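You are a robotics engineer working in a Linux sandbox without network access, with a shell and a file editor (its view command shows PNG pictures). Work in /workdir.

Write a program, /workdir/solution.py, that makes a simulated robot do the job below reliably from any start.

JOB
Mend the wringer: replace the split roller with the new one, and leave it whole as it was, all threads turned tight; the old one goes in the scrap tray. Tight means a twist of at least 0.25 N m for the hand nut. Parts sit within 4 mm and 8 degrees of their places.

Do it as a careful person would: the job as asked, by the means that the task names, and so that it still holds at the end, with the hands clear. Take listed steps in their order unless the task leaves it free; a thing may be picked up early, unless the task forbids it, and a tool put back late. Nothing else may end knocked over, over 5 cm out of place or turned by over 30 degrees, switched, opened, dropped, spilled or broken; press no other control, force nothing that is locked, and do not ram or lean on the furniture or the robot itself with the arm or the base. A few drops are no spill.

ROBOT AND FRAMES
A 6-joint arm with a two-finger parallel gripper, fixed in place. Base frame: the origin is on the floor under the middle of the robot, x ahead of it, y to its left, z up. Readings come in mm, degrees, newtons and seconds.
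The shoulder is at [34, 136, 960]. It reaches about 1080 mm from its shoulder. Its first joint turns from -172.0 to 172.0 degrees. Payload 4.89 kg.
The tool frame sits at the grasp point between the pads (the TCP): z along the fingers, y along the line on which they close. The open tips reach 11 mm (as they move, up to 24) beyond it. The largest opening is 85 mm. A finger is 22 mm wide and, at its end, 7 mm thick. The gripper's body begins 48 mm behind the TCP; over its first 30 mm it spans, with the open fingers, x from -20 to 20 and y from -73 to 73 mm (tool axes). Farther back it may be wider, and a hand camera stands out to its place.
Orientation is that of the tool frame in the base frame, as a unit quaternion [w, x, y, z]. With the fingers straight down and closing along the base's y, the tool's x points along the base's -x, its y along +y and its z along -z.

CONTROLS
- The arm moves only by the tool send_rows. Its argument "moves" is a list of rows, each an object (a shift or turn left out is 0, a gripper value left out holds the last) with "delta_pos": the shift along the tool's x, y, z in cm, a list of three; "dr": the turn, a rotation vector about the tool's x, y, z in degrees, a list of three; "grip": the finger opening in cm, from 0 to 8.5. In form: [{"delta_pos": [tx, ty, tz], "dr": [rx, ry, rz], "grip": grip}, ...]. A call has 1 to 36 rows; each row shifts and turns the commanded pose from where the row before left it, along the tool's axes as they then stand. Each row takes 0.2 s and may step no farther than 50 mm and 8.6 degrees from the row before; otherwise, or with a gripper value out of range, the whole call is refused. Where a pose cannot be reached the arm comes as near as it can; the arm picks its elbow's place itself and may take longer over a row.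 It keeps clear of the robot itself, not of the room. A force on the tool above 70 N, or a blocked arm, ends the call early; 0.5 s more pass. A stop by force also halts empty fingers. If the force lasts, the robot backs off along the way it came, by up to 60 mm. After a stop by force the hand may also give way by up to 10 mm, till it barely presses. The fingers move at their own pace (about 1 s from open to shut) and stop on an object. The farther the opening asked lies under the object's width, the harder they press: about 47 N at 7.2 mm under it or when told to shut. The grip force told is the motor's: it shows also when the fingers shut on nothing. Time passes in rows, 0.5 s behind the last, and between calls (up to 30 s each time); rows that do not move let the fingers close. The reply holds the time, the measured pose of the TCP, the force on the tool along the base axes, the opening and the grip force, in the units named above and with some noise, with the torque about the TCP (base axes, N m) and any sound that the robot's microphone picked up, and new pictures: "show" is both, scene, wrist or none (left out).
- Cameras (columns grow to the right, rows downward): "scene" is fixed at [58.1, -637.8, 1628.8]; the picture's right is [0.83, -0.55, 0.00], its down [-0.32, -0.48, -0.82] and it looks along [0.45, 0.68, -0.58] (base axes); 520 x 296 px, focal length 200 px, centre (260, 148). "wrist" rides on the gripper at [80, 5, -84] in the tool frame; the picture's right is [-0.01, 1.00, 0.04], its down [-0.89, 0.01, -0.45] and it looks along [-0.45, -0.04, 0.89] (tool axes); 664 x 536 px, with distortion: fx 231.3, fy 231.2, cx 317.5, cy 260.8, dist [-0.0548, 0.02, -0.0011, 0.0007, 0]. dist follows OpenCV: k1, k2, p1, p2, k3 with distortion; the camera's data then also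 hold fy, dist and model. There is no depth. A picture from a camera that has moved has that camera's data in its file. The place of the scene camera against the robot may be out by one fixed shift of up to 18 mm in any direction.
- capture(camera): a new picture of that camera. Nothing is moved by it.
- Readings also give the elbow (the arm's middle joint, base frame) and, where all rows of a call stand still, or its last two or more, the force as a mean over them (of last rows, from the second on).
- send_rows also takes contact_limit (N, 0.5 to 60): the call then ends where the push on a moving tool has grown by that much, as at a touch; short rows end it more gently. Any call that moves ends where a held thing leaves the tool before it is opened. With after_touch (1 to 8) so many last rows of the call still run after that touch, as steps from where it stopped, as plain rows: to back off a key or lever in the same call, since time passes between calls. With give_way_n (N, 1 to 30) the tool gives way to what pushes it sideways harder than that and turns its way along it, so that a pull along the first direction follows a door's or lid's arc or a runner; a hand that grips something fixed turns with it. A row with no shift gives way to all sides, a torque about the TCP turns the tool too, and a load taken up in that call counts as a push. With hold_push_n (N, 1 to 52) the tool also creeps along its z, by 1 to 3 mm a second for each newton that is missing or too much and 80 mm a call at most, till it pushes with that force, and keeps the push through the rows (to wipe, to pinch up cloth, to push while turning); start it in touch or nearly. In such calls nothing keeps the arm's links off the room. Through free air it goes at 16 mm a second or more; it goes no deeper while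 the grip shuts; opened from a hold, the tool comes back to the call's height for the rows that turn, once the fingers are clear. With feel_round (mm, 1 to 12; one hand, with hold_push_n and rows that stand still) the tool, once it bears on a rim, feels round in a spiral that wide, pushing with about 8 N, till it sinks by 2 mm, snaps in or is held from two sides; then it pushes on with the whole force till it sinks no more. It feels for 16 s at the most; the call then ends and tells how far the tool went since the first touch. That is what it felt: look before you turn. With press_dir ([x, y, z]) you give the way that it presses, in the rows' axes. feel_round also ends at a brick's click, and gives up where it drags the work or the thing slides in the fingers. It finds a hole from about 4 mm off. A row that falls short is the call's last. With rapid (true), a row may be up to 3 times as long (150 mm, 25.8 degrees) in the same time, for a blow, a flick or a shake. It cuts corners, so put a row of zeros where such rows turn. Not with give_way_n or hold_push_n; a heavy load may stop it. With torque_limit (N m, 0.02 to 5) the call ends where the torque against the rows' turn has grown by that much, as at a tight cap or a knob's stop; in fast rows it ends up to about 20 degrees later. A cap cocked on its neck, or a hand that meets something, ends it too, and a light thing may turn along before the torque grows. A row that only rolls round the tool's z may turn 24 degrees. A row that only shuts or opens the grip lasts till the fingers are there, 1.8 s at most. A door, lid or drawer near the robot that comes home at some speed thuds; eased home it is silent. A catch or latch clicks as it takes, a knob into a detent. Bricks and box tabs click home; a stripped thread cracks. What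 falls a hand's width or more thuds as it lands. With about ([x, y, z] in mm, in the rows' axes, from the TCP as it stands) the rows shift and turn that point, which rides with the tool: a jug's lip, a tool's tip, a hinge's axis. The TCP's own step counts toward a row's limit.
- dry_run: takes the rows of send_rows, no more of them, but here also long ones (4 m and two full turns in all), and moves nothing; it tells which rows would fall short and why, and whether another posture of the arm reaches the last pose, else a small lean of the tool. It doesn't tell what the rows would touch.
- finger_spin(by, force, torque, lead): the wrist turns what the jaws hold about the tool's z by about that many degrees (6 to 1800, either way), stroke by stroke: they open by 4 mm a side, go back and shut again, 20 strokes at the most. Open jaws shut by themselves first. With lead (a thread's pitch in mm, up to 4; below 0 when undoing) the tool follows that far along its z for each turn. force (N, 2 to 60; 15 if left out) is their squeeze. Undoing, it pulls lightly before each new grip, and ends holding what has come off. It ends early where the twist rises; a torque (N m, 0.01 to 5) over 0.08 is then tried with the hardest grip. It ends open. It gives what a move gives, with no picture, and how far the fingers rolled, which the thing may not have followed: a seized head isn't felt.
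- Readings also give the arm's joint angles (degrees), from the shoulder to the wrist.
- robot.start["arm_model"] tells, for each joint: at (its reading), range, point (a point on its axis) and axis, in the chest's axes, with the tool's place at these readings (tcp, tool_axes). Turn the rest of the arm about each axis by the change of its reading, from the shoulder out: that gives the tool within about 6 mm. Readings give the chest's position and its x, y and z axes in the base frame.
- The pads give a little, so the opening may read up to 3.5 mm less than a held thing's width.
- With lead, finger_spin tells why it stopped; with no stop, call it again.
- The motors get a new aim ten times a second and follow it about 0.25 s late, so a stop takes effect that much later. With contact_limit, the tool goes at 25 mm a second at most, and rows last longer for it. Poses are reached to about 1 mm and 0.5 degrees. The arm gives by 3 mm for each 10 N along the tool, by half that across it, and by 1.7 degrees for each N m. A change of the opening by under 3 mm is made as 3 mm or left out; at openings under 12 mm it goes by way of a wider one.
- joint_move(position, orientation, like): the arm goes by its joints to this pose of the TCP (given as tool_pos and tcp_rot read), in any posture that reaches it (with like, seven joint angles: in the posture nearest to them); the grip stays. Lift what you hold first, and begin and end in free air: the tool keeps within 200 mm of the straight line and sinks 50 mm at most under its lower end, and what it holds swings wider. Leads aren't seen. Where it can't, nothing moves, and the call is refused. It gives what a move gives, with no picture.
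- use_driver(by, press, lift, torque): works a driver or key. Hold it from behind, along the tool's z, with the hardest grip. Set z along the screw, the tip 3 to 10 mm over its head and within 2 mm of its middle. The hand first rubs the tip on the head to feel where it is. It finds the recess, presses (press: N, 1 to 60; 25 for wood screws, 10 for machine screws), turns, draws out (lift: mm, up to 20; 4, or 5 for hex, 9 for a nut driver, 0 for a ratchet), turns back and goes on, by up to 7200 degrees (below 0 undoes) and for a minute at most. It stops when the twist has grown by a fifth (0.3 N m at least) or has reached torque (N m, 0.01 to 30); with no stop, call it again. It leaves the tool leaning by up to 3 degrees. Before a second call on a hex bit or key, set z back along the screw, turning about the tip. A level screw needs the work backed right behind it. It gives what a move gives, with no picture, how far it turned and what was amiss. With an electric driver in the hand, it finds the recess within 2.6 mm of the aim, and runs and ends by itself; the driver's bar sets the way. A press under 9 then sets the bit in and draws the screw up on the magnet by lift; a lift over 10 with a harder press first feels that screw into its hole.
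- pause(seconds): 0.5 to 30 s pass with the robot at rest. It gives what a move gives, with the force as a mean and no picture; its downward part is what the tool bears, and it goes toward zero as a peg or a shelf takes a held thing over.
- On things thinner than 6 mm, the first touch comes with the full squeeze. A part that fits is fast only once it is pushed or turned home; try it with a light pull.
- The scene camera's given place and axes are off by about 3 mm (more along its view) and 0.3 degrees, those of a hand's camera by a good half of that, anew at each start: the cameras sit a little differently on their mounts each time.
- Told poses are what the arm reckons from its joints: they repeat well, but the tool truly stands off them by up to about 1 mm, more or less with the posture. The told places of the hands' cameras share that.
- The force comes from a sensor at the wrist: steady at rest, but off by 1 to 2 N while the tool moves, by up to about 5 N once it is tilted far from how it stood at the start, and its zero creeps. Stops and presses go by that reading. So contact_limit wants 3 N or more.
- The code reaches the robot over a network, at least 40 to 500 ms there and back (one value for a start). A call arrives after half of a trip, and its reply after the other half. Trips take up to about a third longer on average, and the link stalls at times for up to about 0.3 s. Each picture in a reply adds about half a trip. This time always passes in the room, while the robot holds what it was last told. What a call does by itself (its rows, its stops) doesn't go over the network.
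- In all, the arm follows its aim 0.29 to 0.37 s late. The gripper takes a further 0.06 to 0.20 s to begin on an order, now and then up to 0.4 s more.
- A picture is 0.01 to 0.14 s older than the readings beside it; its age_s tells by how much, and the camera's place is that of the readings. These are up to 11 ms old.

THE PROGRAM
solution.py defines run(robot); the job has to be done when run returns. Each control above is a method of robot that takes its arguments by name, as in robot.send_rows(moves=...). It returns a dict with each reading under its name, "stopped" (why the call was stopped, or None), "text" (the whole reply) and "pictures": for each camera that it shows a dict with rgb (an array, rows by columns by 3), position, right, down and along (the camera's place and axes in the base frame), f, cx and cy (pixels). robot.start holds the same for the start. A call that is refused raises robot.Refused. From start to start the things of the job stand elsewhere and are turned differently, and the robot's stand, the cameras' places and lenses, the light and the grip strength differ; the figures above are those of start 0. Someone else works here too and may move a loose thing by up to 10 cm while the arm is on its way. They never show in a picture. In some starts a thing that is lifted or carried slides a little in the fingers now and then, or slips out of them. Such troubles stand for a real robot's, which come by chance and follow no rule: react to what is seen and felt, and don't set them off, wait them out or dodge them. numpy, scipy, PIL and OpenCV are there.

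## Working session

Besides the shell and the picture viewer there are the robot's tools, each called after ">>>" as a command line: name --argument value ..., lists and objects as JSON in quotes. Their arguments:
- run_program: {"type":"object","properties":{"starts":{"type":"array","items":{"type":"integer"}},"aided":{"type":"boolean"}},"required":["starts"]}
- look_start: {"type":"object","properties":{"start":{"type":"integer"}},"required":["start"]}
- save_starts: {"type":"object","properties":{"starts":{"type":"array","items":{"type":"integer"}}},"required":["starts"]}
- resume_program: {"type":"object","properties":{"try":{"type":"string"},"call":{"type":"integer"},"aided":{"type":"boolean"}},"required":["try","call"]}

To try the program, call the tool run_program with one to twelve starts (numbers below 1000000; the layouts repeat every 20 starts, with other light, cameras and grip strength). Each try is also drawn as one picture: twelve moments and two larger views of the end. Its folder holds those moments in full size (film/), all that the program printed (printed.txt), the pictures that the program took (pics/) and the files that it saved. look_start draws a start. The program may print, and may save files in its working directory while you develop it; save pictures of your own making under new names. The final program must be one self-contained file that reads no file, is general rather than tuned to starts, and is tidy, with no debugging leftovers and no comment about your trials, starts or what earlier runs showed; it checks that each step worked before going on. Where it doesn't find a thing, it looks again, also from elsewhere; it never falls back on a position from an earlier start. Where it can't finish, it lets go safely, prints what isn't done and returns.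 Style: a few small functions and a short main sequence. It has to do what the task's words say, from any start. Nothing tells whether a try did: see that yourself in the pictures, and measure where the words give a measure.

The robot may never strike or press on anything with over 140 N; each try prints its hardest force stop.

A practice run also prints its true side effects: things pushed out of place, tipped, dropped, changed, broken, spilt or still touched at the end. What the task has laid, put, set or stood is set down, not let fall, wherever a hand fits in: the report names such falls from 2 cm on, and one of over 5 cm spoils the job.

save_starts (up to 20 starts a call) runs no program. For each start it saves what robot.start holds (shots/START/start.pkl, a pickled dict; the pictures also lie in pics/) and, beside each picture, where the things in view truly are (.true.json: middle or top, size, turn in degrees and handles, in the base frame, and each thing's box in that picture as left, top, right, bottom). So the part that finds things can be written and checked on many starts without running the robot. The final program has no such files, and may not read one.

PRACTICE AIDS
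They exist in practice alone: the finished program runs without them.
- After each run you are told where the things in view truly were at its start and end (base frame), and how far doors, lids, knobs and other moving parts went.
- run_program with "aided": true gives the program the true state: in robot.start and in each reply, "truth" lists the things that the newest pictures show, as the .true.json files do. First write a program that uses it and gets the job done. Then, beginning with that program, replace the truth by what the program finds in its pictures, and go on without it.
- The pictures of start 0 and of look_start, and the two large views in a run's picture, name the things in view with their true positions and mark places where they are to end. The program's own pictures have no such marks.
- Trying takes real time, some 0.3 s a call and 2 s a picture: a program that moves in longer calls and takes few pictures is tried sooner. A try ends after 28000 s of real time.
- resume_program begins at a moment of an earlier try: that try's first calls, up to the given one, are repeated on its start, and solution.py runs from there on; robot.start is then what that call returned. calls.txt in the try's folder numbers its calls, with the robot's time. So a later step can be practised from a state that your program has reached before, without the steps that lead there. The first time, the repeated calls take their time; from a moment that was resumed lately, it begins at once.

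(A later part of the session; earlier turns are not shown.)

```bash
cd /workdir && cat p2_vision.py
```

```text
# ---------------------------------------------------------------- shapes: lists of (surface, corners of a convex solid)

def box(x, y, z):
    return np.array(list(itertools.product(x, y, z)), float)


def drum(radius, ends, sides=24):
    angles = np.arange(sides) * 2 * np.pi / sides
    return np.array([[radius * np.cos(a), radius * np.sin(a), z] for z in ends for a in angles])


def posed(solids, pose, scale=1.0):
    return [(surface, apply(pose, corners * scale)) for surface, corners in solids]


def scaled(solids, size):
    return posed(solids, np.eye(4), size)


def corners_of(solids):
    return np.vstack([corners for _, corners in solids])


def tip_length(opening):
    """How far the finger tips reach beyond the TCP."""
    return np.sqrt(57 ** 2 - (opening / 2 - 6) ** 2) - 32.6


def hand_shape(opening):
    tip, half = tip_length(opening), opening / 2
    finger = np.r_[box((-11, 11), (half, half + 8), (tip,)), box((-14, 14), (half, half + 27), (tip - 45,))]
    links = np.r_[box((-20, 20), (half + 2, half + 34), (tip - 38,)), box((-20, 20), (5, half / 2 + 52), (-85,))]
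    palm = np.r_[box((-20, 20), (-25, 25), (-48,)), box((-22, 22), (-40, 40), (-78,))]
    return [("dark", c) for c in (finger, finger * [1, -1, 1], links, links * [1, -1, 1], palm, drum(40, (-74, -90)))]


WRIST_SHAPE = [("dark", drum(45, (-90, -190), 12)), ("dark", drum(62, (-190, -300), 12)),
               ("dark", box((40, 110), (-30, 30), (-125, -68)))]

# The wringer's proportions; its size is measured. x runs along the rollers, z up from the table.
CHEEK_X, STUD_Y, STUD_TOP, BAR_TOP, BLOCK_TOP, TALLEST, PITCH = 124.5, 25.1, 227.0, 207.0, 36.0, 270.0, 1.25
BASE = [("red", box((-144.6, 144.6), (-59.5, 59.5), (0, 9.5)))]
CHEEKS = [("red", box((116.3 * s, 132.7 * s), (-35, 35), (9.5, 189))) for s in (1, -1)]
STUDS = [("steel", drum(4, (189, top), 8) + [CHEEK_X * s, y * s, 0])
         for s in (1, -1) for y, top in ((STUD_Y, STUD_TOP), (-STUD_Y, 200))]
DRIVE = [("white", box((-116, 116), (-21, 21), (9.5, 92))), ("wood", box((133, 200), (-8, 8), (20, 78)))]
FRAME = BASE + CHEEKS + STUDS + DRIVE
ROLLER = apply(turn(Y * 90), drum(20.95, (-114.3, 114.3), 36))
AXLE = [("steel", apply(turn(Y * 90), drum(6, (-139.5, 139.5), 8)))]
BAR = [("red", box((111.3 * s, 137.3 * s), (-36.4, 36.4), (0.5, 17))) for s in (1, -1)]
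BAR += [("wood", box((-111.3, 111.3), (-15.7, 15.7), (1.5, 16.1)))]
KNOB = [("white", drum(16.5, (6, 18)))]
NUT = [("wood", drum(9.8, (0, 6)))] + KNOB + [("wood", drum(7.3, (18, 18.4)))]
BLOCK = [("brass", box((-11, 11), (-9, 9), (0, 36)))]
BLOCK += [("brass", box((-18, 18), (10 * s, 13.5 * s), (16, 36))) for s in (1, -1)]
BLOCK += [("brass", drum(4, (36, 45), 8))]
SPRING = [("steel", drum(9, (0, 32)))]
TRAY = [("dark", box((-157, 157), (-54, 54), (4, 26)))]


# ---------------------------------------------------------------- pictures

def table_colour(rgb):
    """The colour of the bluish table top; all other colours are judged against it."""
    pixels = cv2.blur(rgb, (5, 5))[::3, ::3].reshape(-1, 3).astype(float) + 1
    pixels = pixels[(pixels[:, 2] > 70) & (pixels[:, 2] > 0.9 * pixels[:, 1])]
    if len(pixels) < 200:
        return np.array([130.0, 150.0, 170.0])
    blueness = pixels[:, 2] / pixels[:, 0]
    return np.median(pixels[blueness > 0.9 * np.percentile(blueness, 85)], axis=0)


def surfaces(image):
    red, green, blue = cv2.split(cv2.GaussianBlur(image, (0, 0), 0.8) + 0.02)
    warmth, hue = 1 - blue / red, (green - blue) / np.maximum(red - blue, 1e-3)
    dark = (red < np.where(warmth > 0.14, 0.6, 0.2)) & (red - blue < 0.2)
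    vivid = (warmth > 0.5) & ~dark
    table = (abs(warmth + 0.06) < 0.2) & (abs(2 * green / (red + blue) - 1) < 0.08) & ~dark
    yellowish = (hue >= 0.3) & (hue < 0.8) & ~dark
    striped = ndimage.grey_opening(green, 7) < 0.82 * ndimage.grey_closing(green, 7) - 0.04
    gleaming = ndimage.binary_opening(~vivid & (striped | ~table & (red > 0.7)))
    return {"dark": dark, "table": table, "red": vivid & (hue < 0.3), "wood": vivid & yellowish,
            "brass": yellowish & (vivid | (warmth > 0.2) & (red < 0.95)),
            "white": (warmth > 0.14) & (warmth <= 0.5) & (red > 0.75),
            "steel": ndimage.binary_opening(ndimage.binary_closing(gleaming, iterations=2), iterations=2)}


class View:
    """A picture, its camera's pose, a mask for each kind of surface and one for what is hidden."""

    def __init__(self, picture, mount=np.eye(4)):
        self.eye = shift(*picture["position"])
        self.eye[:3, :3] = np.transpose([picture["right"], picture["down"], picture["along"]])
        self.eye = self.eye @ mount
        self.focal = np.array([picture["f"], picture.get("fy", picture["f"])])
        self.centre = np.array([picture["cx"], picture["cy"]]) - 0.5
        self.distortion = np.array(picture.get("dist", np.zeros(5)), float)
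        self.image = (picture["rgb"] / table_colour(picture["rgb"])).astype(np.float32)
        self.mask = surfaces(self.image)
        self.hidden = np.zeros(self.image.shape[:2], bool)

    def hide(self, solids):
        self.hidden = self.hidden | ndimage.binary_dilation(self.paint(solids), iterations=2)
        self.mask = {surface: mask & ~self.hidden for surface, mask in self.mask.items()}

    def project(self, points, mount=np.eye(4)):
        local = apply(inverse(self.eye @ mount), points)
        depth = np.maximum(local[..., 2], 0.35 * length(local, axis=-1))
        x, y = local[..., 0] / depth, local[..., 1] / depth
        k1, k2, p1, p2, k3 = self.distortion
        r = x * x + y * y
        gain = 1 + r * (k1 + r * (k2 + r * k3)) + 2 * (p1 * y + p2 * x)
        return np.stack([x * gain + p2 * r, y * gain + p1 * r], -1) * self.focal + self.centre

    def on_plane(self, pixels, height):
        """Where the rays through the pixels meet a level plane."""
        flat = cv2.undistortPoints(((pixels - self.centre) / self.focal)[:, None], np.eye(3), self.distortion)
        rays = cv2.convertPointsToHomogeneous(flat)[:, 0] @ self.eye[:3, :3].T
        return place(self.eye) + rays * ((height - self.eye[2, 3]) / np.minimum(rays[:, 2:], -0.05))

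    def outline(self, corners):
        """Points round a convex solid's outline, each as two corners and its share of the way between them."""
        local = apply(inverse(self.eye), corners)
        ring = cv2.convexHull(np.float32(local[:, :2] / np.maximum(local[:, 2:], 5)), returnPoints=False).ravel()
        ring = np.r_[ring, ring[0]]
        run = np.r_[0, np.cumsum(length(np.diff(self.project(corners[ring]), axis=0), axis=1))]
        share, side = np.modf(np.interp(np.arange(0, run[-1] + 1e-6, 2.5), run, np.arange(len(ring))))
        side = np.minimum(side.astype(int), len(ring) - 2)
        return ring[side], ring[side + 1], share

    def paint(self, solids):
        canvas = np.zeros(self.image.shape[:2], np.uint8)
        for _, corners in solids:
            pixels = self.project(blend(corners, *self.outline(corners)))
            cv2.fillPoly(canvas, [np.int32(pixels * 16)], 1, shift=4)
        return canvas.view(bool)


def mask_of(view, solids):
    return np.any([view.mask[surface] for surface in {surface for surface, _ in solids}], axis=0)


def agreement(view, solids, margin):
    """How well the solids' silhouette matches their surfaces in the view, within a margin of pixels round it."""
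    inside, mask = view.paint(solids), mask_of(view, solids)
    near = cv2.dilate(np.uint8(inside), np.ones((2 * margin + 1,) * 2)).view(bool)
    return (mask & inside).sum() / max((inside & ~view.hidden | mask & near).sum(), 0.5 * inside.sum(), 1)


def sample(image, pixels):
    return cv2.remap(image.astype(np.float32), pixels.astype(np.float32), None, cv2.INTER_LINEAR)


def blend(corners, a, b, share):
    return corners[a.astype(int)] * (1 - share[:, None]) + corners[b.astype(int)] * share[:, None]


# ---------------------------------------------------------------- fitting shapes to pictures

def edge_points(view, solids, reach):
    """Looks across each solid's outline for its edge. Later solids hide earlier ones."""
    offsets = np.arange(-reach - 3, reach + 3.1, 0.5)
    first, in_sight, found = 0, 0, []
    for index, (surface, corners) in enumerate(solids):
        a, b, share = view.outline(corners)
        spots = view.project(blend(corners, a, b, share))
        along = view.project(blend(corners, a, b, share + 0.01)) - spots
        normals = along[:, ::-1] * [1, -1] / (length(along, axis=1)[:, None] + 1e-12)
        lines = spots[:, None] + offsets[:, None] * normals[:, None]
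        covers = [s for i, s in enumerate(solids) if i > index or (i < index and s[0] == surface)]
        seen = sample(~(view.hidden | view.paint(covers)), (spots + 2 * normals)[:, None])[:, 0] > 0.9
        own, other = sample(view.mask[surface], lines), sample(~(view.mask[surface] | view.hidden), lines)
        colour = sample(view.image, lines)
        slope = length(colour[:, 2:] - colour[:, :-2], axis=2)
        score = slope[:, 4:-4] * own[:, :-10] * other[:, 10:]
        rows, best = np.arange(len(spots))[:, None], score.argmax(1)[:, None] + 4 + np.arange(-2, 3)
        weight = slope[rows, best] ** 3 + 1e-12
        edges = spots + normals * ((weight * offsets[best + 1]).sum(1) / weight.sum(1))[:, None]
        found.append(np.c_[first + a, first + b, share, normals, edges][seen & (score.max(1) > 0.04)])
        first, in_sight = first + len(corners), in_sight + seen.sum()
    return np.vstack(found), in_sight


def nudge(values):
    return shift(*values[:3]) @ turn(values[3:6])


def fit_edges(views, shape, spread, reaches=(8, 4, 2), mount=lambda values: np.eye(4)):
    """Fits shape(values) to the edges seen, each value expected within its spread of zero.

    Returns the values and the share of the outline in sight that lies on an edge."""
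    spread = np.array(spread, float)
    values = np.zeros(len(spread))

    def misfit(values, edges):
        corners, gaps = corners_of(shape(values)), []
        for view, found in zip(views, edges):
            spots = view.project(blend(corners, *found[:, :3].T), mount(values))
            gaps.append(((spots - found[:, 5:]) * found[:, 3:5]).sum(1))
        return np.concatenate(gaps)

    def cost(change, values, edges, slack):
        gaps = misfit(values + change * spread, edges) / slack
        return np.r_[np.sign(gaps) * np.sqrt(np.log1p(gaps ** 2)) / 2, values / spread + change]

    for reach in reaches:
        edges, in_sight = zip(*(edge_points(view, shape(values), reach) for view in views))
        values = values + least_squares(cost, 0 * values, args=(values, edges, reach / 3), max_nfev=25).x * spread
    return values, (abs(misfit(values, edges)) < 1.5).sum() / max(sum(in_sight), 12)


def nudge_about(pivot, values):
    return pivot @ nudge(values) @ inverse(pivot)


def fit_pose(views, solids, pose, pivot, spread, reaches):
    """The pose, nudged about the pivot to where the solids lie on the edges seen, and how well they do."""
    solids = sorted(posed(solids, pose), key=lambda solid: solid[1][:, 2].mean())
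    values, quality = fit_edges(views, lambda values: posed(solids, nudge_about(pivot, values)), spread, reaches)
    return nudge_about(pivot, values) @ pose, quality


def fit_inside(views, distances, solids, pose, pivot, spread):
    """The pose, nudged about the pivot to where the solids' corners are at no distance from their masks."""
    corners = apply(pose, corners_of(solids))

    def cost(change):
        points = apply(nudge_about(pivot, change * spread), corners)
        gaps = np.concatenate([ndimage.map_coordinates(distance, view.project(points).T[::-1], order=1)
                               for view, distance in zip(views, distances)])
        return np.r_[gaps * 10 / np.sqrt(len(gaps)), (points[:, 2].min() - corners[:, 2].min()) / 3, change / 2]

    return nudge_about(pivot, least_squares(cost, np.zeros(6), max_nfev=15).x * spread) @ pose


def level_grid(frame, reach, cell):
    steps = np.arange(-reach, reach + 1, cell)
    return apply(frame, np.dstack(np.meshgrid(steps, steps) + (np.zeros((len(steps),) * 2),)))


def footprint(solids, yaw, cell, margin=0.0):
    """The solids as seen from above, grown by a margin, on a grid with their origin in the middle."""
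    half = int((length(corners_of(solids)[:, :2], axis=1).max() + 70) / cell)
    canvas = np.zeros((2 * half + 1,) * 2, np.uint8)
    for _, corners in posed(solids, turn(Z * yaw)):
        cv2.fillConvexPoly(canvas, cv2.convexHull(np.int32((corners[:, :2] / cell + half) * 16)), 1, shift=4)
    return ndimage.distance_transform_edt(canvas == 0) * cell <= margin


def table_top(view):
    """The part of the picture that the table spans."""
    labels, _ = ndimage.label(ndimage.binary_opening(view.mask["table"], iterations=3))
    sizes = np.r_[0, np.bincount(labels.ravel())[1:]]
    pixels, canvas = np.argwhere(sizes[labels] > 0.2 * sizes.max())[:, ::-1], np.zeros(labels.shape, np.uint8)
    if len(pixels):
        cv2.fillConvexPoly(canvas, cv2.convexHull(np.int32(pixels)), 1)
    return cv2.dilate(canvas, np.ones((21, 21))).view(bool)


def likely_poses(view, mask, solids, height, count=4):
    """Level poses, at a height, where the mask fills the solids' footprint and bare table lies round it."""
    top = height + 0.7 * corners_of(solids)[:, 2].max() + 0.3 * corners_of(solids)[:, 2].min()
    cell = (view.eye[2, 3] - top) / 130
    grid = level_grid(shift(*place(view.eye)[:2], top), 200 * cell, cell)
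    pixels = view.project(grid)
    plan, clutter = sample(mask, pixels), sample(0.6 * mask + 0.7 * ~(view.mask["table"] | view.hidden), pixels)
    yaws, scores = np.arange(0, 180, 4 if np.ptp(corners_of(solids)[:, 0]) > 100 else 20), []
    for yaw in yaws:
        inside = footprint(solids, yaw, cell)
        rim = footprint(solids, yaw, cell, 16) & ~footprint(solids, yaw, cell, 5)
        scores.append(cv2.filter2D(plan, -1, inside / inside.sum()) - cv2.filter2D(clutter, -1, rim / rim.sum()))
    best, poses = np.max(scores, axis=0), []
    while len(poses) < count and best.max() > 0.3:
        cell = np.unravel_index(best.argmax(), best.shape)
        poses.append(level([*grid[cell][:2], height], yaws[np.argmax([score[cell] for score in scores])]))
        best[length(grid - grid[cell], axis=2) < max(25, np.ptp(corners_of(solids)[:, 0]) / 2)] = 0
    return poses


# ---------------------------------------------------------------- finding the wringer

def wringer_pixels(view):
    """The pixels of the patch of red and wood that has most red and borders on the table, or None."""
    labels, count = ndimage.label(ndimage.binary_opening(view.mask["red"] | view.mask["wood"], iterations=2))
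    by_table = ndimage.binary_dilation(ndimage.binary_opening(view.mask["table"], iterations=2), iterations=12)
    votes = np.bincount(labels[view.mask["red"] & by_table], minlength=count + 2)[1:]
    return np.argwhere(labels == votes.argmax() + 1)[:, ::-1] if votes.max() > 400 else None


def rough_wringer(views):
    """Pose and size of the wringer from how its shape covers the red and the wood in two views."""
    patches = [wringer_pixels(view) for view in views]
    if any(patch is None for patch in patches):
        raise Trouble("the wringer is not in sight")
    layers = [[view.on_plane(patch[::5], z) for view, patch in zip(views, patches)] for z in range(600, 1100, 10)]
    points = np.vstack(min(layers, key=lambda pair: length(pair[0].mean(0) - pair[1].mean(0))))
    middle = points.mean(0)
    yaw = bearing(np.linalg.svd(points - middle, full_matrices=False)[2][0])
    across = bearing(middle - HUB) - 90
    start = level(middle, across + wrap(yaw - across, 180))
    solids = BASE + CHEEKS + posed([("wood", ROLLER[::3])], shift(z=114)) + posed(BAR, shift(z=189))
    gains = [{s: 1.0 * view.mask[s] - view.mask["table"] - 0.3 * view.mask["white"] for s in ("red", "wood")}
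             for view in views]

    def frame(values):
        size = 1 + values[4] / 250
        return start @ level(values[:3], values[3] / 3) @ shift(z=-115 * size), size

    def loss(values):
        total = 0.0
        for view, gain in zip(views, gains):
            canvas = np.zeros(view.hidden.shape, np.uint8)
            for surface, corners in posed(solids, *frame(values)):
                hull = cv2.convexHull(np.int32(view.project(corners) * 16))
                cv2.fillConvexPoly(canvas, hull, 1 if surface == "red" else 2, shift=4)
            total -= gain["red"][canvas == 1].sum() + gain["wood"][canvas == 2].sum()
        return total

    values = np.zeros(5)
    for step in (25, -15, 8):
        options = {"initial_simplex": values + np.r_[np.zeros((1, 5)), step * np.eye(5)], "xatol": 0.5, "fatol": 20}
        values = minimize(loss, values, method="Nelder-Mead", options=options).x
    return frame(values)


def exact_wringer(views, frame, size):
    """Pose and size of the wringer, and the error of the hand camera's mount, from edges in several views."""
    def pose_and_size(values):
        return frame @ level(values[6:9] - Z * 190 * values[10], values[9]), size + values[10]

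    def shape(values):
        nuts = [posed(KNOB, shift(CHEEK_X * s, STUD_Y * s, 207.5 + rise)) for s, rise in zip((1, -1), values[11:])]
        return posed(BASE + posed(BAR, shift(z=189)) + nuts[0] + nuts[1], *pose_and_size(values))

    spread = [2, 2, 2.5, 0.2, 0.2, 0.2, 10, 10, 10, 4, 0.05, 0.7, 0.7]
    values, quality = fit_edges(views, shape, spread, (14, 8, 4, 2), nudge)
    return *pose_and_size(values), nudge(values), quality
```

```bash
cd /workdir && cat p3_task.py
```

```text
# ---------------------------------------------------------------- the parts

@dataclasses.dataclass(eq=False)
class Part:
    """A loose thing: what it is like, and what is known of its state."""
    name: str
    solids: list
    home: np.ndarray = None         # its pose in the wringer
    grips: list = ()                # tool poses in its frame, the best first
    twins: list = (np.eye(4),)      # turns that leave it the same
    tumbles: list = ()              # turns that lay it on another face
    lean: float = 12.0              # how far it may lean after a fall
    extra: list = ()                # solids that only take up room
    berth: tuple = (0, -220, 35)    # where to park it, in the wringer's frame, and the room wanted round it
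    spring: "Part" = None           # what stands on it
    fell: bool = False
    rise: float = 0.0               # how far above its home it rests
    grip: np.ndarray = None         # the grip chosen, its width there, and the room left for the hand
    width: float = 0.0
    room: float = 0.0

    def __post_init__(self):
        low, high = corners_of(self.solids).min(0), corners_of(self.solids).max(0)
        self.bottom, self.middle = min(0.0, low[2]), (low + high) / 2
        self.pose, self.fitted = self.home, self.home is not None
        self.bulk = [*self.solids, *self.extra]

    def use(self, grip):
        local = [apply(inverse(grip), corners) for _, corners in self.solids]
        self.grip = grip
        self.width = np.ptp(np.vstack([c for c in local if c[:, 0].min() < 15 and c[:, 0].max() > -15])[:, 1])

    def resting(self, point, rotation):
        """The pose in which the part, so turned, rests with its middle over the point."""
        pose = rotation @ shift(*-self.middle)
        return shift(*point - Z * apply(pose, corners_of(self.solids))[:, 2].min()) @ pose


def grips(width, points, depth, pitches=(0,), headings=(0,)):
    """Tool poses round one of the points, with the tips the depth below it; a pitch lowers the camera."""
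    poses = []
    for pitch, point, heading in itertools.product(pitches, points, headings):
        beyond = (depth - 11 * abs(np.sin(np.radians(pitch)))) / np.cos(np.radians(pitch))
        poses.append(level(point, heading) @ DOWN @ turn(Y * -pitch) @ shift(z=beyond - tip_length(width)))
    return poses


ALL_ROUND, ON_SIDE = [turn(Z * angle) for angle in range(0, 360, 30)], turn(Y * 90)


def make_nut(frame, size, side):
    home = frame @ level(size * np.array([CHEEK_X * side, STUD_Y * side, BAR_TOP]))
    holds = grips(33 * size, [Z * 12 * size], 12 * size - 3.5, (0, 7, 12, 17))
    return Part("hand nut", scaled(NUT, size), home, holds, ALL_ROUND, [ON_SIDE, ON_SIDE @ ON_SIDE], lean=4,
                berth=(130 * side, -125, 25))


def make_block(frame, size, side):
    """A block is carried with its spring standing on it."""
    holds = grips(18 * size, [Z * 22 * size], 9 * size, (0, 15, -15))
    spring = Part("spring", scaled(SPRING, size), None, holds, ALL_ROUND, [ON_SIDE], lean=0)
    home = frame @ level(size * np.array([CHEEK_X * side, 0, 120]), 90 * side)
    holds = grips(27 * size, [(-5, 0, 29 * size)], 7 * size, (0, 6, -6, 12, -12), (0, 180))
    return Part("bearing block", scaled(BLOCK, size), home, holds, tumbles=[turn(Y * 75), ON_SIDE @ turn(Z * 90)],
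                extra=posed(spring.solids, shift(z=BLOCK_TOP * size)), berth=(45 * side, -130, 25), spring=spring)


def make_bar(frame, size):
    """The bar is gripped off its middle, so that the camera sees one end of it."""
    holds = grips(31.5 * size, [(111 * size - 92, 0, 9 * size)], 9 * size - 3, (0, 8, -8))
    return Part("top bar", scaled(BAR, size), frame @ shift(z=189 * size),
                [turn(Z * end) @ hold for hold in holds for end in (0, 180)])


def make_roller(frame, size, name, surface):
    holds = grips(42 * size, np.outer((0, 20, -20, 40), X), 12 * size, (0, -10, 10, -20, -30, -40))
    twins = [turn(Z * end) @ turn(X * roll) for roll in (0, 12, -12, 24, -24, 36, -36) for end in (0, 180)]
    return Part(name, [(surface, ROLLER * size)], frame @ shift(z=114 * size), holds, twins, extra=scaled(AXLE, size))


# ---------------------------------------------------------------- the workplace

class Bench:
    """What the robot knows of its workplace, and its means of looking at it."""

    def __init__(self, robot):
        self.robot, self.arm = robot, Arm(robot)
        self.camera = inverse(self.arm.pose) @ View(robot.start["pictures"]["wrist"]).eye
        self.mount, self.safe_height, self.held, self.snags = np.eye(4), HUB[2] + 230, None, []

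    def set_wringer(self, frame, size):
        self.frame, self.size, self.table = frame, size, frame[2, 3]
        self.safe_height = self.table + TALLEST * size + 65
        self.nuts = [make_nut(frame, size, side) for side in (1, -1)]
        self.blocks = [make_block(frame, size, side) for side in (1, -1)]
        self.bar, self.tray = make_bar(frame, size), Part("scrap tray", scaled(TRAY, size))
        self.old = make_roller(frame, size, "split roller", "wood")
        self.new = make_roller(frame, size, "new roller", "white")
        self.new.pose, self.new.fitted = None, False
        self.parts = [self.tray, self.bar, self.old, self.new] + self.blocks + self.nuts

    def surroundings(self, part):
        """The solids of all else that is known to stand about."""
        ignored = (part, self.held, self.tray if part is self.old else None)
        others = [p for p in self.parts if p not in ignored and p.pose is not None]
        return posed(FRAME, self.frame, self.size) + [solid for p in others for solid in posed(p.bulk, p.pose)]

    def travel(self, pose, opening=None):
        self.arm.travel(pose, self.safe_height, opening)

    def look(self):
        view = View(self.robot.capture(camera="wrist")["pictures"]["wrist"], self.mount)
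        view.hide(posed(hand_shape(self.arm.width), self.arm.pose))
        return view

    def look_at(self, target, distance, heading=None):
        """A view of the target from above, past what the hand holds, leaning outward as far as the arm needs."""
        sight = turn([28 if self.held else 0, -15, 0])[:3, 2]
        inward = unit((HUB - target) * [1, 1, 0])
        upright = turn(Z * (bearing(inward) if heading is None else heading)) @ DOWN
        for lean, back in itertools.product(range(0, 50, 5), range(distance, distance + 300, 20)):
            pose = shift(*target) @ turn(np.cross(Z, inward) * lean) @ upright
            pose = pose @ shift(*-sight * back - place(self.camera))
            if pose[2, 3] > self.safe_height - (0 if self.held else 35) and reachable(pose):
                self.travel(pose, None if self.held else 85)
                view = self.look()
                if self.held:
                    view.hide(posed(self.held.bulk, self.arm.pose @ inverse(self.held.grip), 1.1))
                return view
        raise Trouble("a place can't be looked at")

    def look_from_two_sides(self, target, distance):
        across = unit(np.cross(Z, target - HUB))
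        return [self.look_at(target + across * side, distance) for side in (-90, 90)]


def sight_wringer(bench):
    """Sweeps the hand camera round the robot until the wringer shows; returns a point near it."""
    off_the_mast = max(0.0, MAST_SWING + 15 - posture(bench.arm.aim)[0])
    bench.arm.move(level(HUB, off_the_mast) @ shift(*-HUB) @ bench.arm.aim)
    for azimuth in (-20, 20, -60, 60, -85, 100):
        station = level(HUB, azimuth) @ level([480, 0, 280], 180) @ DOWN
        bench.arm.move(at_height(station, bench.arm.aim[2, 3]), station)
        view = bench.look()
        pixels = wringer_pixels(view)
        if pixels is not None:
            yield np.median(view.on_plane(pixels, HUB[2] - 100), axis=0)


def measure_wringer(bench, spot):
    bench.set_wringer(*rough_wringer(bench.look_from_two_sides(spot, 450)))
    frame, size = bench.frame, bench.size
    views = [bench.look_at(apply(frame, size * np.array(target)), distance, yaw_of(frame) + heading)
             for target, distance, heading in (((0, -30, 0), 460, -90), ((85, -20, 200), 200, 0),
                                               ((0, 0, 200), 200, -90), ((-85, -20, 200), 200, -180))]
    frame, size, mount, quality = exact_wringer(views, frame, size)
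    if quality < 0.45:
        raise Trouble("what is in sight is not the wringer")
    bench.mount = mount
    bench.set_wringer(frame, size)


def touch_wringer(bench):
    """Feels the top of the bar and corrects the heights that the camera gave."""
    top = bench.frame @ level(Z * (BAR_TOP * bench.size + tip_length(20)), -90) @ DOWN
    bench.travel(raised(top, 14), 20)
    if not bench.arm.feel(raised(top, -10), 4, 1.0):
        raise Trouble("the top bar is not where it was seen")
    error = bench.arm.pose[2, 3] - top[2, 3]
    bench.arm.move(raised(top, 30))
    bench.mount = inverse(bench.camera) @ shift(z=-error) @ bench.camera @ bench.mount
    bench.set_wringer(raised(bench.frame, error), bench.size)


def survey(bench):
    for spot in sight_wringer(bench):
        bench.mount = np.eye(4)
        try:
            measure_wringer(bench, spot)
        except Trouble:
            continue
        return touch_wringer(bench)
    raise Trouble("the wringer was not found")


def in_tray(bench):
    """The pose of the split roller in the middle of the scrap tray."""
    return at_height(bench.tray.pose, bench.table + 4 * bench.size - bench.old.bottom)


def leeway(part, pose):
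    """The pivot and the spreads for fitting a part on the table; one that fell may lean on something."""
    tilt = part.lean * part.fell + 0.01
    return shift(*apply(pose, part.middle)), np.array([8, 8, tilt / 2 + (0.7 if part.tumbles else 3), tilt, tilt, 8])


def tidied(part, pose):
    """The pose without a slight tilt, and with the same end ahead as before."""
    if pose[2, 2] > 0.997:
        pose = level(apply(pose, part.middle), yaw_of(pose)) @ shift(*-part.middle)
    reversed_ends = part.pose is not None and is_upright(pose) and pose[:3, 0] @ part.pose[:3, 0] < 0
    return pose @ turn(Z * 180 * reversed_ends)


def guesses(bench, views, part):
    """For each place where the part may lie, the last known one first, the poses that it may have there."""
    if part.pose is not None and not part.fell:
        yield [level(place(part.pose), yaw_of(part.pose))]
    if part is bench.old and bench.tray.pose is not None:
        yield [in_tray(bench)]
    ways = [turn(Z * yaw) @ tumble for yaw in range(0, 360, 45) for tumble in (np.eye(4), *part.tumbles)]
    for view in views[::-1]:
        mask = mask_of(view, part.bulk if part.spring else part.solids) & table_top(view)
        for pose in likely_poses(view, mask, part.solids, bench.table - part.bottom):
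            yield [part.resting(place(pose), way) for way in ways] if part.fell and part.tumbles else [pose]


def likeness(views, part, pose, margin=20):
    """How well the part's silhouette at the pose agrees with the views; a block may or may not bear its spring."""
    return max(np.mean([agreement(view, posed(solids, pose), margin) for view in views])
               for solids in [part.solids] + [part.bulk] * bool(part.spring))


def recognise(bench, views, part):
    """The pose at which the part lies on the table in these views, or None."""
    for view in views:
        view.hide(bench.surroundings(part))
    distances = [ndimage.distance_transform_edt(~(mask_of(view, part.solids) | view.hidden)) for view in views]
    best, found = 1.2 if part.tumbles else 1.3, None
    for poses in guesses(bench, views, part):
        poses = [fit_inside(views, distances, part.solids, pose, *leeway(part, pose)) for pose in poses]
        for pose in [pose for pose in poses if likeness(views, part, pose) > 0.35]:
            pose, quality = fit_pose(views, part.solids, pose, *leeway(part, pose), (8, 4, 2))
            if (score := quality + likeness(views, part, pose)) > best:
                best, found = score, tidied(part, pose)
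        if best > 1.55:
            break
    return found


def find(bench, part):
    """Looks for a part where it was last, then all over the table; returns two views that have it in their middle."""
    side = 1 if part in (bench.tray, bench.old) else -1
    spots = [apply(bench.frame, [x * side, y, 0]) for x, y in
             ((310, -30), (0, -170), (0, 200), (500, -30), (-310, -30), (280, -200), (-280, -200), (-500, -30))]
    for spot in ([] if part.pose is None else [place(at_height(part.pose, bench.table))]) + spots:
        for _ in range(2):
            views = bench.look_from_two_sides(spot, 400)
            pose = recognise(bench, views, part)
            if pose is None:
                break
            if length(place(pose) - spot) < 140:
                part.pose = pose
                return views
            spot = place(pose)
    raise Trouble(f"the {part.name} was not found")


def parking_spot(bench, part, berth=None):
    """A free place for the part near its berth; a nut leaves room for the bar."""
    cell = 5
    grid = level_grid(bench.frame, 500, cell)
    x, y, _ = np.moveaxis(level_grid(np.eye(4), 500, cell), 2, 0)
    views = bench.look_from_two_sides(apply(bench.frame, [0, -190, 0]), 420)
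    free = np.any([sample(view.mask["table"], view.project(grid)) > 0.5 for view in views], axis=0)
    free = ndimage.binary_closing(free)
    for thing in [bench.bar, part] if bench.bar.fitted and part in bench.nuts else [part]:
        home, (wish_x, wish_y, enough) = inverse(bench.frame) @ thing.home, berth or thing.berth
        outline = footprint(thing.solids, yaw_of(home), cell)
        room = ndimage.distance_transform_edt(cv2.erode(np.uint8(free), np.uint8(outline))) * cell
        merit = np.minimum(room, enough) - np.hypot(x - wish_x, y - wish_y) / 15
        best = np.unravel_index(np.argmax(np.where(y < -120, merit, -np.inf)), x.shape)
        if room[best] < 12:
            raise Trouble(f"there is no room for the {thing.name}")
        reach = np.ptp(apply(home, corners_of(thing.solids)), axis=0) / 2
        free &= (abs(x - x[best]) > reach[0]) | (abs(y - y[best]) > reach[1])
    return level(grid[best] - Z * part.bottom, yaw_of(part.home))
```

```bash
cd /workdir && cat p4_work.py
```

```text
# ---------------------------------------------------------------- taking and placing

PLAY, SQUEEZE = 16.0, 7.0


@functools.cache
def hand_hulls(opening):
    """The faces of the hand's solids, and the corners of those behind the fingers."""
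    hand = hand_shape(opening) + WRIST_SHAPE
    return [ConvexHull(corners).equations for _, corners in hand], corners_of(hand[2:])


def way_up(bench, part, pose):
    """How far the part has to rise from a pose to be free: in the wringer, until it clears the studs."""
    if pose[2, 3] < bench.table + 80 * bench.size:
        return 25.0
    return max(bench.table + STUD_TOP * bench.size + 8 - pose[2, 3] - part.bottom, 5.0)


def pose_judge(bench, part):
    """A function that picks, of the part's like poses, the one with most room for the hand, and tells how much."""
    share = np.linspace(0, 1, 12)[:, None]
    points = np.vstack([a + share * (b - a) for _, corners in bench.surroundings(part) + bench.snags
                        for a, b in itertools.combinations(corners[::len(corners) // 8], 2)])
    easiest = posture(bench.arm.aim)[1] if bench.held else 0.0

    def room(pose):
        tool = pose @ part.grip
        if not reachable(tool, raised(tool, way_up(bench, part, pose) + 10)):
            return -1000.0
        hulls, corners = hand_hulls(round(part.width + PLAY))
        near = points[length((points - apply(tool, Z * -70))[:, :2], axis=1) < 150]
        local = np.vstack([apply(inverse(raised(tool, height)), near) for height in (0, 50)])
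        gaps = [(local @ faces[:, :3].T + faces[:, 3]).max(1).min(initial=12) for faces in hulls]
        gap = min(*gaps, apply(tool, corners)[:, 2].min() - bench.table - 10)
        return gap - abs(posture(tool)[1] - easiest) / 100 - 10 * tool[2, 1] ** 2

    def best(poses):
        options = [pose @ twin for pose in poses for twin in (part.twins if is_upright(pose) else part.twins[:1])]
        return max(((room(pose), pose) for pose in options), key=lambda option: option[0])
    return best


def choose_grip(bench, part, goals, holds):
    """Settles on one of the holds that works both where the part is and at one of the goals."""
    best, options = pose_judge(bench, part), []
    for rank, grip in enumerate(holds):
        part.use(grip)
        (here, pose), (there, _) = best([part.pose]), best(goals)
        awkward = 0.2 * rank + 15 * length((pose @ grip)[:2, 2]) + length(apply(inverse(grip), part.middle)[:2]) / 4
        options.append((here + there - awkward, min(here, there), pose, grip))
    _, part.room, part.pose, grip = max(options, key=lambda option: option[0])
    part.use(grip)
    if part.room < -8:
        raise Trouble(f"the hand can't get at the {part.name}")


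def come_down(bench, part, pose, opening, last_stretch):
    """Brings the open hand to a pose; it feels its way down the last stretch, or all the way where room is tight."""
    if part.room < 6 and not part.fitted:
        last_stretch = bench.safe_height - pose[2, 3]
    bench.travel(within_reach(raised(pose, last_stretch)), opening)
    if last_stretch and bench.arm.feel(pose, 8):
        tips = [bench.arm.pose @ shift(0, side * (opening / 2 + 4), tip_length(opening)) for side in (1, -1)]
        bench.snags += [("unknown", apply(tip, box((-9, 9), (-3, 3), (-5, 0)))) for tip in tips]
        raise Trouble(f"something is in the way of the {part.name}")


def examine(bench, part, plan):
    """Goes over a part on the table with the grip of the plan and measures it; follows it if it has moved."""
    earlier = find(bench, part) if part.pose is None or part.fell else []
    for _ in range(4):
        choose_grip(bench, part, *plan())
        expected = apply(part.pose, part.middle)
        come_down(bench, part, within_reach(raised(part.pose @ part.grip, 85)), part.width + PLAY + 10, 0)
        view = bench.look()
        pose = recognise(bench, earlier * part.fell + [view], part)
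        if pose is None:
            earlier = find(bench, part)
            continue
        part.pose = pose
        if length(apply(pose, part.middle) - expected) < 8:
            return view
    raise Trouble(f"the {part.name} does not stay in its place")


def holds(bench, part):
    return abs(bench.arm.width - part.width) < 4.5


def close_on(bench, part):
    """Closes the fingers on the part; the width of one that has toppled is only roughly known."""
    width = bench.arm.grip(part.width - SQUEEZE if is_upright(part.pose) else 0)
    if not is_upright(part.pose) and width > 6:
        part.width = width
    if not holds(bench, part):
        raise Trouble(f"the fingers missed the {part.name}")


def is_between_fingers(bench, part):
    """Whether the part shows where it was measured, rather than before or behind that place."""
    view, ahead = bench.look(), bench.arm.pose[:3, 0]
    here, *beside = [likeness([view], part, shift(*ahead * way) @ part.pose, 40) for way in (0, -20, 20)]
    return here > max(0.2, *beside) - 0.03


def grasp(bench, part, target):
    come_down(bench, part, target, part.width + PLAY, 35)
    if not (part.fitted or is_between_fingers(bench, part)):
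        raise Trouble(f"the {part.name} is no longer where it was seen")
    close_on(bench, part)


def lift(bench, part):
    bench.held, part.fitted = part, False
    if bench.arm.feel(raised(bench.arm.aim, way_up(bench, part, part.pose)), 25):
        raise Trouble(f"the {part.name} did not come up")


def take(bench, part, goals, options):
    choose_grip(bench, part, goals, options)
    grasp(bench, part, part.pose @ part.grip)
    lift(bench, part)


def check_hold(bench, part):
    """Measures how the part sits in the fingers, as it may have slid."""
    if not holds(bench, part):
        raise Trouble(f"the {part.name} has left the fingers")
    view, tool, grip, best = bench.look(), bench.arm.pose, part.grip, 0.3
    for x, z in ((0, 0), (0, 8), (10, 0), (-10, 0), (0, -8)):
        pose, quality = fit_pose([view], part.solids, tool @ shift(x, 0, z) @ inverse(grip), tool @ shift(z=12),
                                 [3, 0.5, 3, 0.5, 2, 0.5], (20, 10, 5, 3))
        if quality > best + 0.12:
            best, part.grip = quality, inverse(pose) @ tool
        if best > 0.65:
            break


def release(bench, part):
    bench.arm.grip(part.width + PLAY)
    bench.held = None
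    bench.arm.move(raised(bench.arm.aim, 35))


def set_down(bench, part, goals):
    """Lowers the held part at one of the goals until it rests there."""
    _, goal = pose_judge(bench, part)(goals)
    bench.travel(raised(goal @ part.grip, 50))
    check_hold(bench, part)
    target = goal @ part.grip
    bench.arm.move(raised(target, 40))
    if bench.arm.feel(raised(target, 8), 8) or not bench.arm.feel(raised(target, -12), 4, 1.5):
        raise Trouble(f"the {part.name} did not come to rest")
    part.pose, part.fell = goal, False
    release(bench, part)


def lower_in(bench, part):
    """Lowers the held part into its seat, trying round about where it is held up too high."""
    _, seat = pose_judge(bench, part)([part.home])
    arm, way = bench.arm, way_up(bench, part, seat)
    bench.travel(raised(seat @ part.grip, way + 8))
    check_hold(bench, part)
    ring = [(np.cos(a), np.sin(a)) for a in np.radians([0, 180, 90, 270, 45, 225, 135, 315])]
    for x, y in [(0, 0)] + [np.multiply(side, radius) for radius in (2, 4) for side in ring]:
        target = seat @ shift(x, y) @ part.grip
        arm.move(raised(target, way))
        touched = arm.feel(raised(target, part.rise + 6), 12, 2.5) or arm.feel(raised(target, -8), 6, 1.5)
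        height = arm.pose[2, 3] - target[2, 3]
        if not touched or not holds(bench, part):
            break
        if height < part.rise + 4:
            part.pose, part.fitted, part.fell, part.rise = seat, True, False, height
            return release(bench, part)
        arm.move(raised(arm.aim, 7))
        way = height + 7
    raise Trouble(f"the {part.name} did not go into its place")


# ---------------------------------------------------------------- parts that have toppled

def lengthwise(pose):
    """The direction of a toppled part that has to be turned up: toward its top, or any if it is upside down."""
    return pose[:3, 2] if pose[2, 2] > -0.7 else -pose[:3, 0]


def lying_grips(bench, part, pitches, headings):
    middle = apply(part.pose, part.middle)
    frame = inverse(part.pose) @ level(middle, bearing(lengthwise(part.pose)))
    return [frame @ grip for grip in grips(30, [0 * X], min(middle[2] - bench.table - 2, 10), pitches, headings)]


def plan_for(bench, part, goals, free_spot):
    """Where to take a part next, and the grips for it. One that has toppled is first laid in a free spot with its
    top toward the robot, and then given a quarter turn there."""
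    if is_upright(part.pose):
        return goals, part.grips
    spot, attitude, axis = free_spot(), turn(rotation_of(part.pose)), lengthwise(part.pose)
    askew = wrap(bearing(HUB - spot) - bearing(axis))
    if part.pose[2, 2] < -0.7:
        part.pose, askew = part.pose @ turn(Z * -askew), 0
        attitude, axis = turn(rotation_of(part.pose)), lengthwise(part.pose)
    if abs(askew) > 45 or length(apply(part.pose, part.middle) - spot) > 45:
        return ([part.resting(spot, turn(Z * askew) @ attitude)],
                lying_grips(bench, part, (0, -15, 15, -30), (0, 180, 90, 270)))
    tipped = turn(unit(np.cross(axis, Z)) * np.degrees(np.arccos(axis[2]))) @ attitude
    return ([part.resting(spot, turn(Z * (askew + yaw)) @ tipped) for yaw in (90, -90, 115, -115, 65, -65)],
            lying_grips(bench, part, (28,), (0,)))


def make_ready(bench, part, goals):
    """Finds a part on the table, stands it up if it has toppled, and gives a bare block its spring back."""
    free_spot = functools.cache(lambda: place(parking_spot(bench, part, (-230, -170, 70))))
    plan = functools.partial(plan_for, bench, part, goals, free_spot)
    for _ in range(8):
        view = examine(bench, part, plan)
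        if not is_upright(part.pose):
            stations, options = plan()
            take(bench, part, stations, options)
            set_down(bench, part, stations)
            part.fell = True
        elif part.spring and is_bare(bench, view, part):
            put_spring_on(bench, part)
        else:
            return
    raise Trouble(f"the {part.name} could not be put right")


def is_bare(bench, view, block):
    coils = posed([("steel", drum(7, (40, 66), 12))], block.pose, bench.size)
    return agreement(view, coils, 0) < 0.3


def put_spring_on(bench, block):
    spring = block.spring
    spring.home = block.pose @ shift(z=BLOCK_TOP * bench.size)
    spring.pose, spring.fitted, spring.fell, spring.rise, block.fell = block.pose, False, True, 0.0, False
    persist(put_in, bench, spring)


# ---------------------------------------------------------------- the hand nuts

def hand_on(nut, heading, rise):
    return level(place(nut.home) + Z * rise, heading) @ nut.grip


def plan_strokes(nut):
    """Takes the most upright grip that can turn the nut far enough; returns its headings, anticlockwise."""
    for grip in nut.grips:
        nut.use(grip)
        swing = posture(hand_on(nut, 0, 0))[0]
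        runs = itertools.groupby(swing + np.arange(12, 349, 8), lambda heading: reachable(
            hand_on(nut, heading, 0), hand_on(nut, heading, 40)))
        headings = max((list(run) for fits, run in runs if fits), key=len, default=[])
        if len(headings) > 12:
            return headings
    raise Trouble("a hand nut is out of reach")


def stroke(arm, nut, headings, start, end, brisk=True, **limits):
    """Turns the hand about the stud; halfway it rises or sinks with the thread."""
    if brisk and nut.grip is nut.grips[0]:
        headings = headings[:-1:3] + headings[-1:]
    half = len(headings) // 2
    poses = [hand_on(nut, h, start) for h in headings[:half + 1]] + [hand_on(nut, h, end) for h in headings[half:]]
    return arm.follow(between(arm.aim, poses[0], 5, 8) + poses[1:], **limits)


def regrip(bench, nut, headings, rise):
    """Lets go of the nut, swings back to the first of the headings and grips it again."""
    bench.arm.grip(nut.width + PLAY)
    reached = np.argmin(abs(wrap(np.array(headings) - yaw_of(bench.arm.aim))))
    if not stroke(bench.arm, nut, headings[reached::-1], rise, rise):
        raise Trouble("the hand was stopped at a nut")
    close_on(bench, nut)


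def unscrew(bench, nut):
    """Undoes the nut until it follows a light pull; notes how far the thread took it up."""
    arm, headings = bench.arm, plan_strokes(nut)
    lead = PITCH * np.ptp(headings) / 360
    grasp(bench, nut, hand_on(nut, headings[0], 0))
    for rise in np.arange(lead, 16, lead):
        if not stroke(arm, nut, headings, rise - lead, rise):
            raise Trouble("a hand nut did not turn")
        if rise > 4 and not arm.feel(raised(arm.aim, 7), 6, 1.5):
            for either in bench.nuts:
                either.rise = either.rise if either.fitted and either.rise else max(either.rise, rise + 0.5)
            nut.pose = raised(nut.home, rise + 7)
            return lift(bench, nut)
        regrip(bench, nut, headings, rise)
    raise Trouble("a hand nut did not come off")


def takes_twist(arm, nut, headings):
    """Turns the nut on in small steps and tells whether it holds against a firm twist."""
    for heading in headings[0] - np.arange(4, 90, 4):
        arm.follow(between(arm.aim, hand_on(nut, heading, nut.rise), 1, 3))
        if arm.torque[2] > 0.45:
            break
    return arm.torque[2] > 0.33


def tighten(bench, nut):
    arm, headings = bench.arm, plan_strokes(nut)[::-1]
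    lead = PITCH * np.ptp(headings) / 360
    grasp(bench, nut, hand_on(nut, headings[0], nut.rise))
    for _ in range(int((nut.rise + 8) / lead)):
        lower = max(nut.rise - lead, 0)
        if stroke(arm, nut, headings, nut.rise, lower, lower > 1.2, torque_limit=0.17):
            nut.rise = lower
        else:
            regrip(bench, nut, headings, nut.rise)
            if takes_twist(arm, nut, headings):
                if nut.rise > 4:
                    raise Trouble("a hand nut has jammed short of the bar")
                return release(bench, nut)
        regrip(bench, nut, headings, nut.rise)
    raise Trouble("a hand nut does not come tight")


# ---------------------------------------------------------------- the steps of the job

def fetch(bench, part, goals):
    """Takes a part into the hand, from the wringer or from the table."""
    if part.fitted and part in bench.nuts:
        return unscrew(bench, part)
    if not part.fitted:
        make_ready(bench, part, goals)
    take(bench, part, goals, part.grips)


def take_off(bench, part):
    if not part.fitted:
        return find(bench, part)
    goals = [parking_spot(bench, part)]
    fetch(bench, part, goals)
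    set_down(bench, part, goals)


def tray_places(bench):
    """Finds the tray and returns poses in which the roller lies within it."""
    find(bench, bench.tray)
    return [in_tray(bench) @ shift(along) for along in (0, 6, -6)]


def scrap(bench, roller):
    fetch(bench, roller, tray_places(bench))
    set_down(bench, roller, tray_places(bench))
    find(bench, roller)
    offset = place(inverse(tray_places(bench)[0]) @ roller.pose)
    if max(abs(offset[:2])) > 40 * bench.size:
        raise Trouble("the split roller is not in the tray")


def make_way(bench, block):
    """Slides the roller away from the block's seat, as the block would come down on its end."""
    roller = bench.new
    choose_grip(bench, roller, [roller.pose], roller.grips)
    grasp(bench, roller, roller.pose @ roller.grip)
    away = unit((place(roller.home) - place(block.home)) * [1, 1, 0])
    bench.arm.feel(shift(*away * 5) @ bench.arm.aim, 12, 1)
    release(bench, roller)


def put_in(bench, part):
    if part in bench.blocks:
        if part.fitted:
            take_off(bench, part)
        make_way(bench, part)
    fetch(bench, part, [part.home])
    lower_in(bench, part)


def open_and_rise(bench):
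    bench.held = None
    bench.arm.grip(bench.arm.width + PLAY)
    bench.arm.move(within_reach(raised(bench.arm.aim, 35)))


def free_hand(bench, part):
    """After trouble: sets a held part down again, or notes where a lost one went."""
    arm, held = bench.arm, bench.held
    if held and holds(bench, held):
        arm.feel(raised(arm.aim, way_up(bench, held, arm.aim @ inverse(held.grip))), 25)
        from_table = held.pose[2, 3] + held.bottom < bench.table + 15 and not held.fell
        return set_down(bench, held, [held.pose if from_table or held is bench.old else parking_spot(bench, held)])
    if held:
        last = arm.pose @ inverse(held.grip)
        held.fell = True
        held.fitted = held in bench.parts and length((place(last) - place(held.home))[:2]) < 12
        held.pose = held.home if held.fitted else level([*place(last)[:2], bench.table - held.bottom], yaw_of(last))
    elif part.fell or not part.fitted:
        part.fell, part.fitted = True, False
    open_and_rise(bench)


def persist(step, bench, part):
    """Does a step, and after trouble does it afresh."""
    bench.snags = []
    for attempt in range(6):
        try:
            if attempt:
                free_hand(bench, part)
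            return step(bench, part)
        except (Trouble, bench.robot.Refused) as trouble:
            print("Trouble:", trouble)
    raise Defeat(f"the {part.name} could not be dealt with")


def withdraw(bench):
    """Lowers what the hand may still hold until it rests on something, and takes the open hand clear."""
    arm = bench.arm
    with contextlib.suppress(Trouble, bench.robot.Refused):
        if bench.held and holds(bench, bench.held):
            arm.feel(at_height(arm.aim, bench.table + 15), 6)
        open_and_rise(bench)
        arm.move(within_reach(at_height(arm.aim, max(arm.aim[2, 3], bench.safe_height + 30))))


def plan_job(bench):
    steps = [(take_off, part) for part in bench.nuts + [bench.bar] + bench.blocks] + [(scrap, bench.old)]
    steps += [(put_in, part) for part in [bench.new] + bench.blocks + [bench.bar] + bench.nuts]
    return steps + [(tighten, nut) for nut in bench.nuts[::-1]]


def run(robot):
    bench, steps = Bench(robot), []
    try:
        survey(bench)
        steps = plan_job(bench)
        for step, part in list(steps):
            persist(step, bench, part)
            steps.pop(0)
        print("The wringer is mended.")
    except (Trouble, Defeat, robot.Refused) as trouble:
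        left = ", ".join(f"{step.__name__.replace('_', ' ')} the {part.name}" for step, part in steps)
        print(f"Stopped, as {trouble}. Not done: {left or 'the whole job'}.")
    withdraw(bench)
```

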